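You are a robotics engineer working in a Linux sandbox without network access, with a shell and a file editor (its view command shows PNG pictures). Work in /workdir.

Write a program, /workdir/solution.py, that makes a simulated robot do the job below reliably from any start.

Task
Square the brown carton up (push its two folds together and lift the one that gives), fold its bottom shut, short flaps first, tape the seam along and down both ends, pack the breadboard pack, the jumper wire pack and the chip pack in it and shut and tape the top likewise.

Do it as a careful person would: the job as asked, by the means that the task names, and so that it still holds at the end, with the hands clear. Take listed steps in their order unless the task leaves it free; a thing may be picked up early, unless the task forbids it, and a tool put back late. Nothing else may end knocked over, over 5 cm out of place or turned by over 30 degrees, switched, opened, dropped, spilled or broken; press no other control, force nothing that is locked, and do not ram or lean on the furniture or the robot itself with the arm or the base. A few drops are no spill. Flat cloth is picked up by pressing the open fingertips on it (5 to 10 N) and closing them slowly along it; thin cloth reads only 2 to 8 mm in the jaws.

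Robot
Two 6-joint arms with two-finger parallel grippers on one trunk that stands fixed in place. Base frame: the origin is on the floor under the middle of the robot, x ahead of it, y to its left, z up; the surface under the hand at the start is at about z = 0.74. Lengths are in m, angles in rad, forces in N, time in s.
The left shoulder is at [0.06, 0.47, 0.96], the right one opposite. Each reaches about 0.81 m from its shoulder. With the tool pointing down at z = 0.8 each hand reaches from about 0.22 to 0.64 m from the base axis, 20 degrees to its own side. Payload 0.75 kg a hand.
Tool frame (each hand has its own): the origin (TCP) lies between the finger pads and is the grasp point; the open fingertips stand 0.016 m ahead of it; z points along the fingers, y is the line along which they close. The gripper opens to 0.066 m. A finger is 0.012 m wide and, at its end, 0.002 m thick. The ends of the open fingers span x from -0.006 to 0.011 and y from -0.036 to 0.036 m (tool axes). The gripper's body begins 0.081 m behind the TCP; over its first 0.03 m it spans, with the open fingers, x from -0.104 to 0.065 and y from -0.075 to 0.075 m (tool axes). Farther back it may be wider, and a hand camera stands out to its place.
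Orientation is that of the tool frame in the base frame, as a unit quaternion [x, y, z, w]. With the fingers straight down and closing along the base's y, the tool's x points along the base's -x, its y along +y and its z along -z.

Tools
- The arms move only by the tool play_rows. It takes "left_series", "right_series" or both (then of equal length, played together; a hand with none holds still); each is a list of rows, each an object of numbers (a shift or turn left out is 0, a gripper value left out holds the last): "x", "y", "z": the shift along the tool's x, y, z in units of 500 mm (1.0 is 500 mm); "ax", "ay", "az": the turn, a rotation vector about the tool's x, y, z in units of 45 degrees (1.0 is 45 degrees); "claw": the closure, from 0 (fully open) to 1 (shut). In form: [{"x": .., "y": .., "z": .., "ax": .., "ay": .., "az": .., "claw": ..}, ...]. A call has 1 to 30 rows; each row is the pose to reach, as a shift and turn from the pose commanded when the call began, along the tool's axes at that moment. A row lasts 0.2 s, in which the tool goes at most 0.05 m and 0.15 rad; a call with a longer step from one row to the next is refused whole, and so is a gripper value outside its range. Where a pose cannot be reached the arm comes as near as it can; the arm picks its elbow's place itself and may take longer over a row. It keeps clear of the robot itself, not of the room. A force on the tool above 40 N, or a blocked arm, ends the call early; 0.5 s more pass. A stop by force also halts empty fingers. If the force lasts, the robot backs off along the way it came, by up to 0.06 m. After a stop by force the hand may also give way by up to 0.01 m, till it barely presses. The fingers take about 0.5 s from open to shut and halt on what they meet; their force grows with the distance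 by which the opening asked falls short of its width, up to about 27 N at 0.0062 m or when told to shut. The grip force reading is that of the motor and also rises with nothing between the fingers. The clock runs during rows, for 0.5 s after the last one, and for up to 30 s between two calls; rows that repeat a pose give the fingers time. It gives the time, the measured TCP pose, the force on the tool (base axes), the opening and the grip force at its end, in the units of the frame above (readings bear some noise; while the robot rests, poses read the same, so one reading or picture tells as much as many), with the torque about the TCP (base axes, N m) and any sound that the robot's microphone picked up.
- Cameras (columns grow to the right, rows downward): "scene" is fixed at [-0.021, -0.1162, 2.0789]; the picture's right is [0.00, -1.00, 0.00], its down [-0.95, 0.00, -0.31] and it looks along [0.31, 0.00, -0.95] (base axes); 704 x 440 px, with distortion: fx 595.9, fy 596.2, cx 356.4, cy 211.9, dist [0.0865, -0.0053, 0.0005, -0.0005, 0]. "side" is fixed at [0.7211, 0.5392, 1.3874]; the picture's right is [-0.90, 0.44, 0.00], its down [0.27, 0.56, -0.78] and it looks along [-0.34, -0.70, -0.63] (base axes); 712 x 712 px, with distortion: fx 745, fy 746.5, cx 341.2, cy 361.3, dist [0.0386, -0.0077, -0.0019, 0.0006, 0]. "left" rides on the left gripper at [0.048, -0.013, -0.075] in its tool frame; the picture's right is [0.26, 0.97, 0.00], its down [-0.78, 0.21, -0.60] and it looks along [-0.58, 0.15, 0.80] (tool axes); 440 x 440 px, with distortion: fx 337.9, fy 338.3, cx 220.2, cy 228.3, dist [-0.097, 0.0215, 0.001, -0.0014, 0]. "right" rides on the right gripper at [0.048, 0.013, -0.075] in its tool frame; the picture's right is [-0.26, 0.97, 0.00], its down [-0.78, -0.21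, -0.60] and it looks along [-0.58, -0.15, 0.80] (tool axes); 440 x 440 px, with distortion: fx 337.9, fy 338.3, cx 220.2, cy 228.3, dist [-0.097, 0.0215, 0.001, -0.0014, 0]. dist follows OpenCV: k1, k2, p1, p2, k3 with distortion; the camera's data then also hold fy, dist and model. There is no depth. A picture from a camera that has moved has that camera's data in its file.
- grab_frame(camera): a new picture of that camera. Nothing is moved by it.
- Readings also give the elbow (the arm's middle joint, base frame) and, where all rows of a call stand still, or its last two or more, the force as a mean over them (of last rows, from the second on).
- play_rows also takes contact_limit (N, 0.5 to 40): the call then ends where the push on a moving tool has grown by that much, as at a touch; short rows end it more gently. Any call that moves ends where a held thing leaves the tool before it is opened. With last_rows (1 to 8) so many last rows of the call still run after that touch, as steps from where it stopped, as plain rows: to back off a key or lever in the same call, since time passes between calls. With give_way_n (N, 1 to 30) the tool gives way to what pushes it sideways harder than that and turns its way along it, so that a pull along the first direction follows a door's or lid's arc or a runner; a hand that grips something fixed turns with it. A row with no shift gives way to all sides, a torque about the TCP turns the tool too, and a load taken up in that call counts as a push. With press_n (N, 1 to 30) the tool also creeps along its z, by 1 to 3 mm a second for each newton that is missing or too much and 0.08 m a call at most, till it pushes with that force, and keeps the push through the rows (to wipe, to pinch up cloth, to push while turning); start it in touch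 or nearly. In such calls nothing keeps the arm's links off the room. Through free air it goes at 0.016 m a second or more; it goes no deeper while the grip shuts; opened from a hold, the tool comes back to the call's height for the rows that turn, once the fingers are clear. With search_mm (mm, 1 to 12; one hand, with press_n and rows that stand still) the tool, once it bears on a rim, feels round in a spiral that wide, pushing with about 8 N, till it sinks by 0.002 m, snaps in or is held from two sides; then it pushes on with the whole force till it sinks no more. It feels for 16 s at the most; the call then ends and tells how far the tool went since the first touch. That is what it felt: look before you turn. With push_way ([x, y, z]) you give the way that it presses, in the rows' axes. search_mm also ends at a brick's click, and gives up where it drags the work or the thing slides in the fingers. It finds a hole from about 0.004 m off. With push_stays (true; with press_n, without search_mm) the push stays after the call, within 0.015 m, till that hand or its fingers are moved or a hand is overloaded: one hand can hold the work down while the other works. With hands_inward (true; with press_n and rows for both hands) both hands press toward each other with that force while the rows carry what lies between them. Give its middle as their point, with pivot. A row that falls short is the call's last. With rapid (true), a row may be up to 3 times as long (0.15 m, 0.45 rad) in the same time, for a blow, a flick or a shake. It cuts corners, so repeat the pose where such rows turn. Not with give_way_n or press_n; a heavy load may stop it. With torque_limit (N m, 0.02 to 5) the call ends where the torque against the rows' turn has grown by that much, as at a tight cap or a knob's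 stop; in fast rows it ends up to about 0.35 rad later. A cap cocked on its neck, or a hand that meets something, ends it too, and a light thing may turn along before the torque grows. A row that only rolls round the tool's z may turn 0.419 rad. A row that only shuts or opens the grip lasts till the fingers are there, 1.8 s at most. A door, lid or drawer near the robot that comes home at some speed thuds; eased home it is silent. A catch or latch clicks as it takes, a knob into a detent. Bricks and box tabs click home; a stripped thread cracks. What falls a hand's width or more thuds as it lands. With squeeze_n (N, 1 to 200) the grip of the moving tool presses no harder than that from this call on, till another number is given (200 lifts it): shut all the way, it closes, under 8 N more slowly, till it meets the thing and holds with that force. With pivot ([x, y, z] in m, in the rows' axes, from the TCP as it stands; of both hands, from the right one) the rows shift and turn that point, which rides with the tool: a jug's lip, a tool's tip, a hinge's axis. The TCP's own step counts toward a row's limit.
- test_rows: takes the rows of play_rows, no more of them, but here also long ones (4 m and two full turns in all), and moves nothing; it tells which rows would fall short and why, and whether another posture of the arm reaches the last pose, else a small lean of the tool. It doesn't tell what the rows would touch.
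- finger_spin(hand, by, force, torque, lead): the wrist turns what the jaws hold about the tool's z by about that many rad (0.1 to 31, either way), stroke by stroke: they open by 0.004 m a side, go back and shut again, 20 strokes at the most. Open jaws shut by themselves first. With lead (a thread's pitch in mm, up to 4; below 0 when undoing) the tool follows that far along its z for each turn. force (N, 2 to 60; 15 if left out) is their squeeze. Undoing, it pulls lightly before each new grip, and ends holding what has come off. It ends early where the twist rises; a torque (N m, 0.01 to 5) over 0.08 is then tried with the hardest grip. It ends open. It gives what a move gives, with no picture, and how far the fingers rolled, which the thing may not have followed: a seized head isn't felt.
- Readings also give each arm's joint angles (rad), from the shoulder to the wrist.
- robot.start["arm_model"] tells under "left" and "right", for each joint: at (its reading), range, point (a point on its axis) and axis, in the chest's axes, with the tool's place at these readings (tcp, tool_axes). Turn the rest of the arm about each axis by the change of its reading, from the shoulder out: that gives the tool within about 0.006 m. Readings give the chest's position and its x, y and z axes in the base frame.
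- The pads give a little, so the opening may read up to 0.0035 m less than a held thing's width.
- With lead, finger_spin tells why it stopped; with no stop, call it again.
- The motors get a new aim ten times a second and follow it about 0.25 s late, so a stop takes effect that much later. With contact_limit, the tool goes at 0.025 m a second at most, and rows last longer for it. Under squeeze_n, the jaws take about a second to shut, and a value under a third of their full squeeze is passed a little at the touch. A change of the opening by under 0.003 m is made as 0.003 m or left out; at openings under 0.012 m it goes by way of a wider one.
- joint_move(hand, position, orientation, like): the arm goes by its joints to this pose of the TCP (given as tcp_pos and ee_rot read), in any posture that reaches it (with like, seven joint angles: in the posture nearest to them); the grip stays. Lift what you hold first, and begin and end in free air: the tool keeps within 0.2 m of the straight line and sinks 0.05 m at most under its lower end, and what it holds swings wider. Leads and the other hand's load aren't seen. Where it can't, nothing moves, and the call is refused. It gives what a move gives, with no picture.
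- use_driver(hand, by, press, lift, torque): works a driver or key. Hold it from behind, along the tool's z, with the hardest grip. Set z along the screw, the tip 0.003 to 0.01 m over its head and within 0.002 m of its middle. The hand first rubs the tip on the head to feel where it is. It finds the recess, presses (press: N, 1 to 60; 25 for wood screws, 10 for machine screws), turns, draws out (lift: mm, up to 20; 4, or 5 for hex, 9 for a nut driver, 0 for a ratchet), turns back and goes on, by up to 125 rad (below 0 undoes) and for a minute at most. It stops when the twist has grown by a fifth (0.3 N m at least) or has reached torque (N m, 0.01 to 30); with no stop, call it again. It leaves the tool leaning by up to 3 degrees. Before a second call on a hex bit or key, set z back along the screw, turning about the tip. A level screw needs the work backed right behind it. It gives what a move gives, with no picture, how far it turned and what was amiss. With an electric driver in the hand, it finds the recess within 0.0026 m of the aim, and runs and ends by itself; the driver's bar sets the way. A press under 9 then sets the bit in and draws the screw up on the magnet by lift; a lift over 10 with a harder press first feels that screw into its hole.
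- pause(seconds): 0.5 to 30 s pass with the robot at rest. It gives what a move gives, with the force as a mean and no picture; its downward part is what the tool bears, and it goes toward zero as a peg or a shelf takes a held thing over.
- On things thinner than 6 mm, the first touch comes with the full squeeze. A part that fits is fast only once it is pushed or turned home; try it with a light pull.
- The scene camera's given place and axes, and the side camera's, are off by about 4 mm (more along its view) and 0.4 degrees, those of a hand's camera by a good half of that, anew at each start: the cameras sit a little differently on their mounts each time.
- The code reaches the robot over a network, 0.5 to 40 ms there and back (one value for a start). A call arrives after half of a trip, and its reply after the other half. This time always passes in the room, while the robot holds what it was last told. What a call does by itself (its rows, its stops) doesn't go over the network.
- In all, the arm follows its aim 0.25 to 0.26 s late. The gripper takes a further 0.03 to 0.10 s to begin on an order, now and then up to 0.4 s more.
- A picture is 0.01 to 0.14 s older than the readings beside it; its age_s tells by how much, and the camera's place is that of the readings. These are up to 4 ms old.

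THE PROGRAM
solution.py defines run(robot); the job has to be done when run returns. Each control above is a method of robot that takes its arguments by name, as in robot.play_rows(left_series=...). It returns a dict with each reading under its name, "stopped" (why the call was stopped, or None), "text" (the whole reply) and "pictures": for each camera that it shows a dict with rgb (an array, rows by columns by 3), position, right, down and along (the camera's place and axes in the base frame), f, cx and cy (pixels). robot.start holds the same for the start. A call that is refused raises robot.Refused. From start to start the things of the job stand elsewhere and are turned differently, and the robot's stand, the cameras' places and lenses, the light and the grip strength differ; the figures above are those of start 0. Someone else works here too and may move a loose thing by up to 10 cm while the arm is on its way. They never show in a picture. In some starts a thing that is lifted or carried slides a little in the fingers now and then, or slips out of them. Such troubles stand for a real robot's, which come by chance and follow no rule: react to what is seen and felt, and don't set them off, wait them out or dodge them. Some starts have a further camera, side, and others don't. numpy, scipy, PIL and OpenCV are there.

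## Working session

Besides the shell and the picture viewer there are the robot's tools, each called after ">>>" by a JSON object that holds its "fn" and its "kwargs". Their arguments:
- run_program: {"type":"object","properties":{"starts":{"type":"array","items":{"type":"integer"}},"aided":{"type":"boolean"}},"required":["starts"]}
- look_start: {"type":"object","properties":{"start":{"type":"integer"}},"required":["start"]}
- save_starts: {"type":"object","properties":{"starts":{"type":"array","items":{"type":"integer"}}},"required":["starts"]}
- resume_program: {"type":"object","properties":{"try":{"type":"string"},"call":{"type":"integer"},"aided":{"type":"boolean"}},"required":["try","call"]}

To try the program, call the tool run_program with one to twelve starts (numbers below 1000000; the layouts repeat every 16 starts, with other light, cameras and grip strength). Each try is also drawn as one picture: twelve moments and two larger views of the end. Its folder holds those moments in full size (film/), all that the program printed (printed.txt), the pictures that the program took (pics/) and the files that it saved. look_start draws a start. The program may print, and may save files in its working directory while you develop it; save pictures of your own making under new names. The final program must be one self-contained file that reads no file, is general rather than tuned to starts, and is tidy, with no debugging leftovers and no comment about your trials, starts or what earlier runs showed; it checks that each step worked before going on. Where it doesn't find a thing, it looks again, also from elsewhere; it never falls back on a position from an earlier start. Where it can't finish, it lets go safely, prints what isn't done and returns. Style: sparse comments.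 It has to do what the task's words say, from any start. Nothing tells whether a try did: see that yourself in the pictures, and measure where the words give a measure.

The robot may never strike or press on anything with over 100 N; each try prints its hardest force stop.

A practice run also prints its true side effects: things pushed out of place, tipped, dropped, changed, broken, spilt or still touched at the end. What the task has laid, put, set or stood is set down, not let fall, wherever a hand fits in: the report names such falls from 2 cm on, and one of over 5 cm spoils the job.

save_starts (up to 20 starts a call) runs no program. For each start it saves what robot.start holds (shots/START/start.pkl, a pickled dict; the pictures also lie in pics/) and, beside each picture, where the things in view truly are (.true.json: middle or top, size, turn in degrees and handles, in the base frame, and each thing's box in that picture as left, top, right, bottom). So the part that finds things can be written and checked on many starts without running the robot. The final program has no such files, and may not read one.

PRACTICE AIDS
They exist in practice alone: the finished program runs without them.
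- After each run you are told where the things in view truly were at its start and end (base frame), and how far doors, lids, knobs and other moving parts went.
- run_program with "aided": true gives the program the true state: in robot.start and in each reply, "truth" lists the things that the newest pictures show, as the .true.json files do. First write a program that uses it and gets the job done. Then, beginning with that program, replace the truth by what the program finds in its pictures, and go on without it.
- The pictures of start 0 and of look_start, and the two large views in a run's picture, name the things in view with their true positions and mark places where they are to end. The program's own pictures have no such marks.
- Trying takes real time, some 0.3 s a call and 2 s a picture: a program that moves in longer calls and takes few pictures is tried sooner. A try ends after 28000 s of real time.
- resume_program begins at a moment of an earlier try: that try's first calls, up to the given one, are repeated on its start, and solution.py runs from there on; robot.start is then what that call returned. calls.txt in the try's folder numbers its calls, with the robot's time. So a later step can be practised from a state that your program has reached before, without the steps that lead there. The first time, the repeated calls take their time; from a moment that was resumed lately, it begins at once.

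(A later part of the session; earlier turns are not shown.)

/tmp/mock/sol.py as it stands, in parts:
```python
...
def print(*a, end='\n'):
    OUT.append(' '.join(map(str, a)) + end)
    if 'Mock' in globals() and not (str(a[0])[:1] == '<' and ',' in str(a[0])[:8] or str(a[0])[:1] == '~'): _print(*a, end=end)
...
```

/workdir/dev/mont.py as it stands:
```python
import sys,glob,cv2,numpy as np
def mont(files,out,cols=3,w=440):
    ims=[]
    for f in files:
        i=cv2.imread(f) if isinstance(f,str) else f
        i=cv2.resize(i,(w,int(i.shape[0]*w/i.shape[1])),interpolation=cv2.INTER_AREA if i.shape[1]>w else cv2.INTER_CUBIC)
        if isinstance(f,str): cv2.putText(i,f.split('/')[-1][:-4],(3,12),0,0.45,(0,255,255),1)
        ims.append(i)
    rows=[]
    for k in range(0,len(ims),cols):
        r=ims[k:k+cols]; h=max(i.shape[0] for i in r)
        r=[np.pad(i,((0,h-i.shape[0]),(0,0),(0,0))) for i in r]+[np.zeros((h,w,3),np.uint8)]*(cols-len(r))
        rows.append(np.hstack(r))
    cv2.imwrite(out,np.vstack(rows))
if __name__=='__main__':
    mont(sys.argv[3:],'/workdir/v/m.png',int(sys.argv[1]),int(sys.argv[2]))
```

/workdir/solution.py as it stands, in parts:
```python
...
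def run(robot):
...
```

View /workdir/v/m_ends.png

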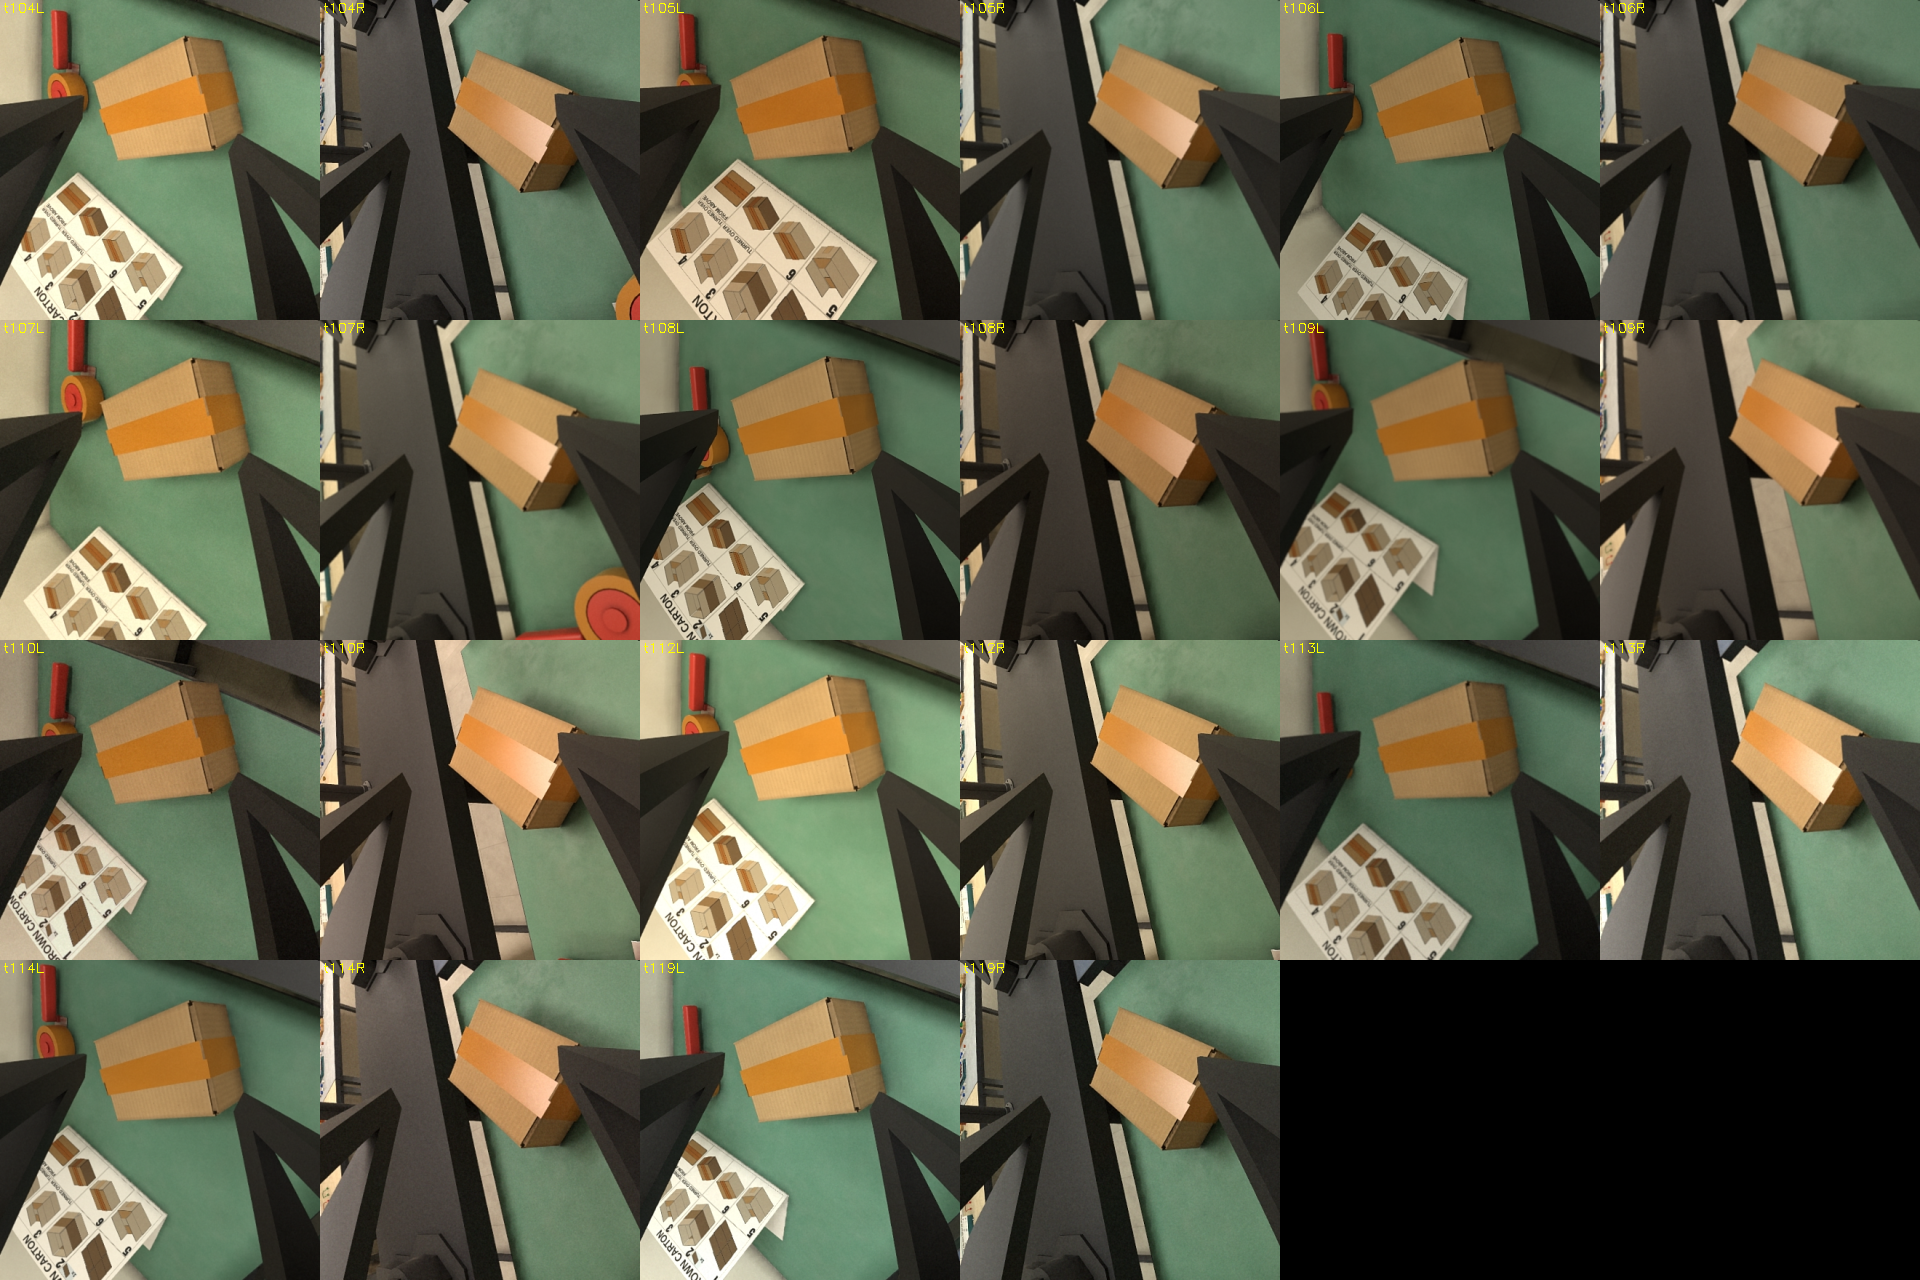

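View /workdir/v/m_111.png

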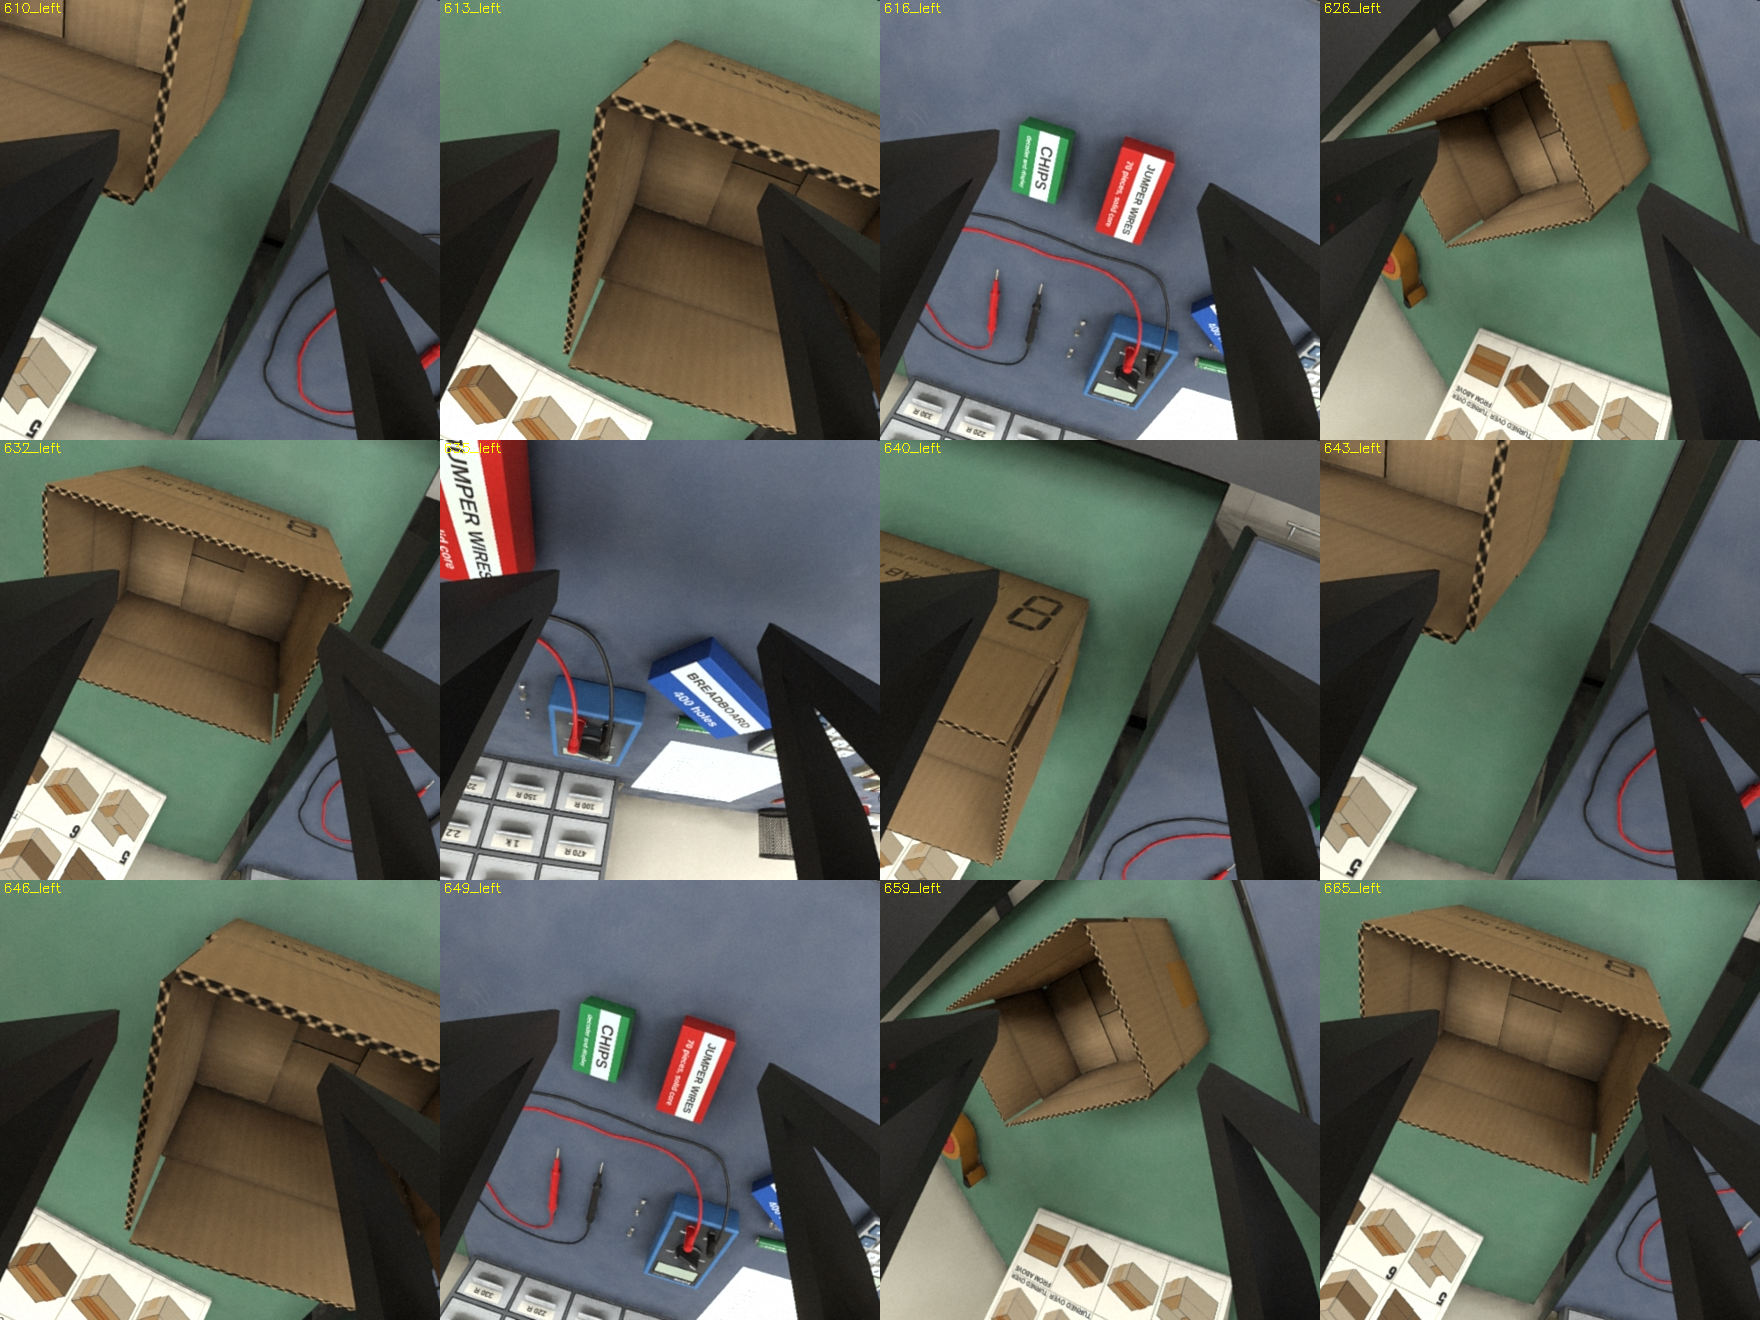

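```bash
cd /workdir && python3 - <<'E'
import glob,os,re,subprocess,shutil
F=[]
for s in (104,105,106,107,108,109,110,112,113,114,119):
    d=f'runs/121_start{s}/pics'
    n={int(os.path.basename(f).split('_')[0]):os.path.basename(f).split('_')[1][:-4] for f in glob.glob(d+'/*.png')}
    ks=sorted(n)
    # left+right pairs that follow a long gap (a strip laid)
    pairs=[]
    for i,k in enumerate(ks):
        if n[k]=='left' and n.get(k+1)=='right' and i>=2 and ks[i-1]-ks[i-2]>40: pairs.append(k)
    print(s,pairs)
    k=pairs[-2] if len(pairs)>1 else pairs[0]
    for c,kk in (('left',k),('right',k+1)):
        o=f'v/b{s}{c[0]}_{kk}.png'; shutil.copy(f'{d}/{kk:03d}_{c}.png',o); F.append(o)
subprocess.run(['python3','dev/mont.py','6','320']+F); shutil.copy('v/m.png','v/m_bottom.png')
E
cmp solution.py runs/121_start104/solution.py && echo identical; grep -nE "open\(|truth|imwrite|pickle|np\.load|np\.save" solution.py
```

```text
104 [199, 366, 665]
105 [191, 378, 674]
106 [242, 404, 705]
107 [184, 470, 765]
108 [203, 489, 815]
109 [214, 377, 715]
110 [193, 354, 658]
112 [205, 363, 660]
113 [219, 380, 703]
114 [196, 386, 696]
119 [192, 353, 650]
identical
```

View /workdir/v/m_bottom.png

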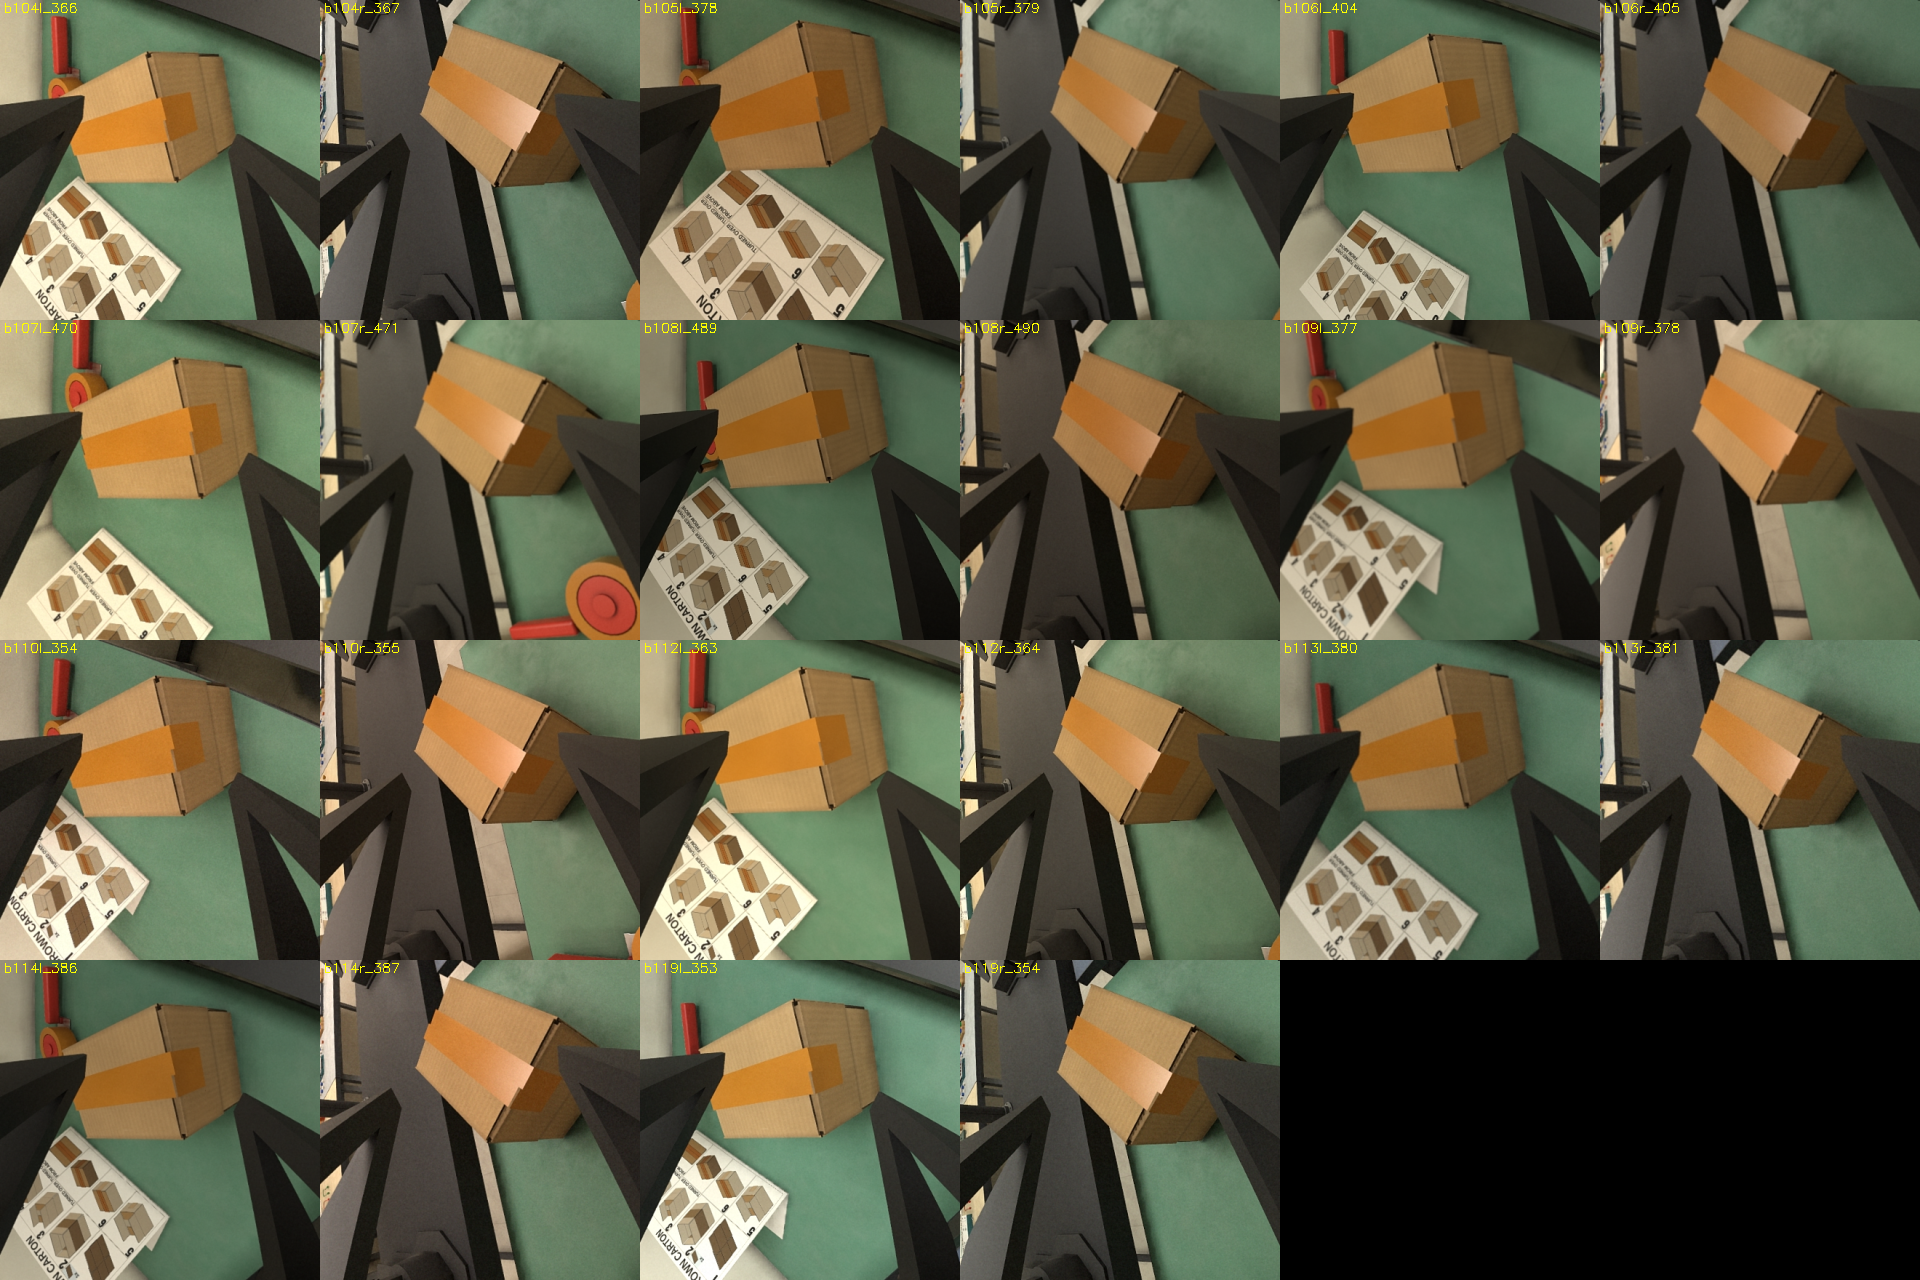

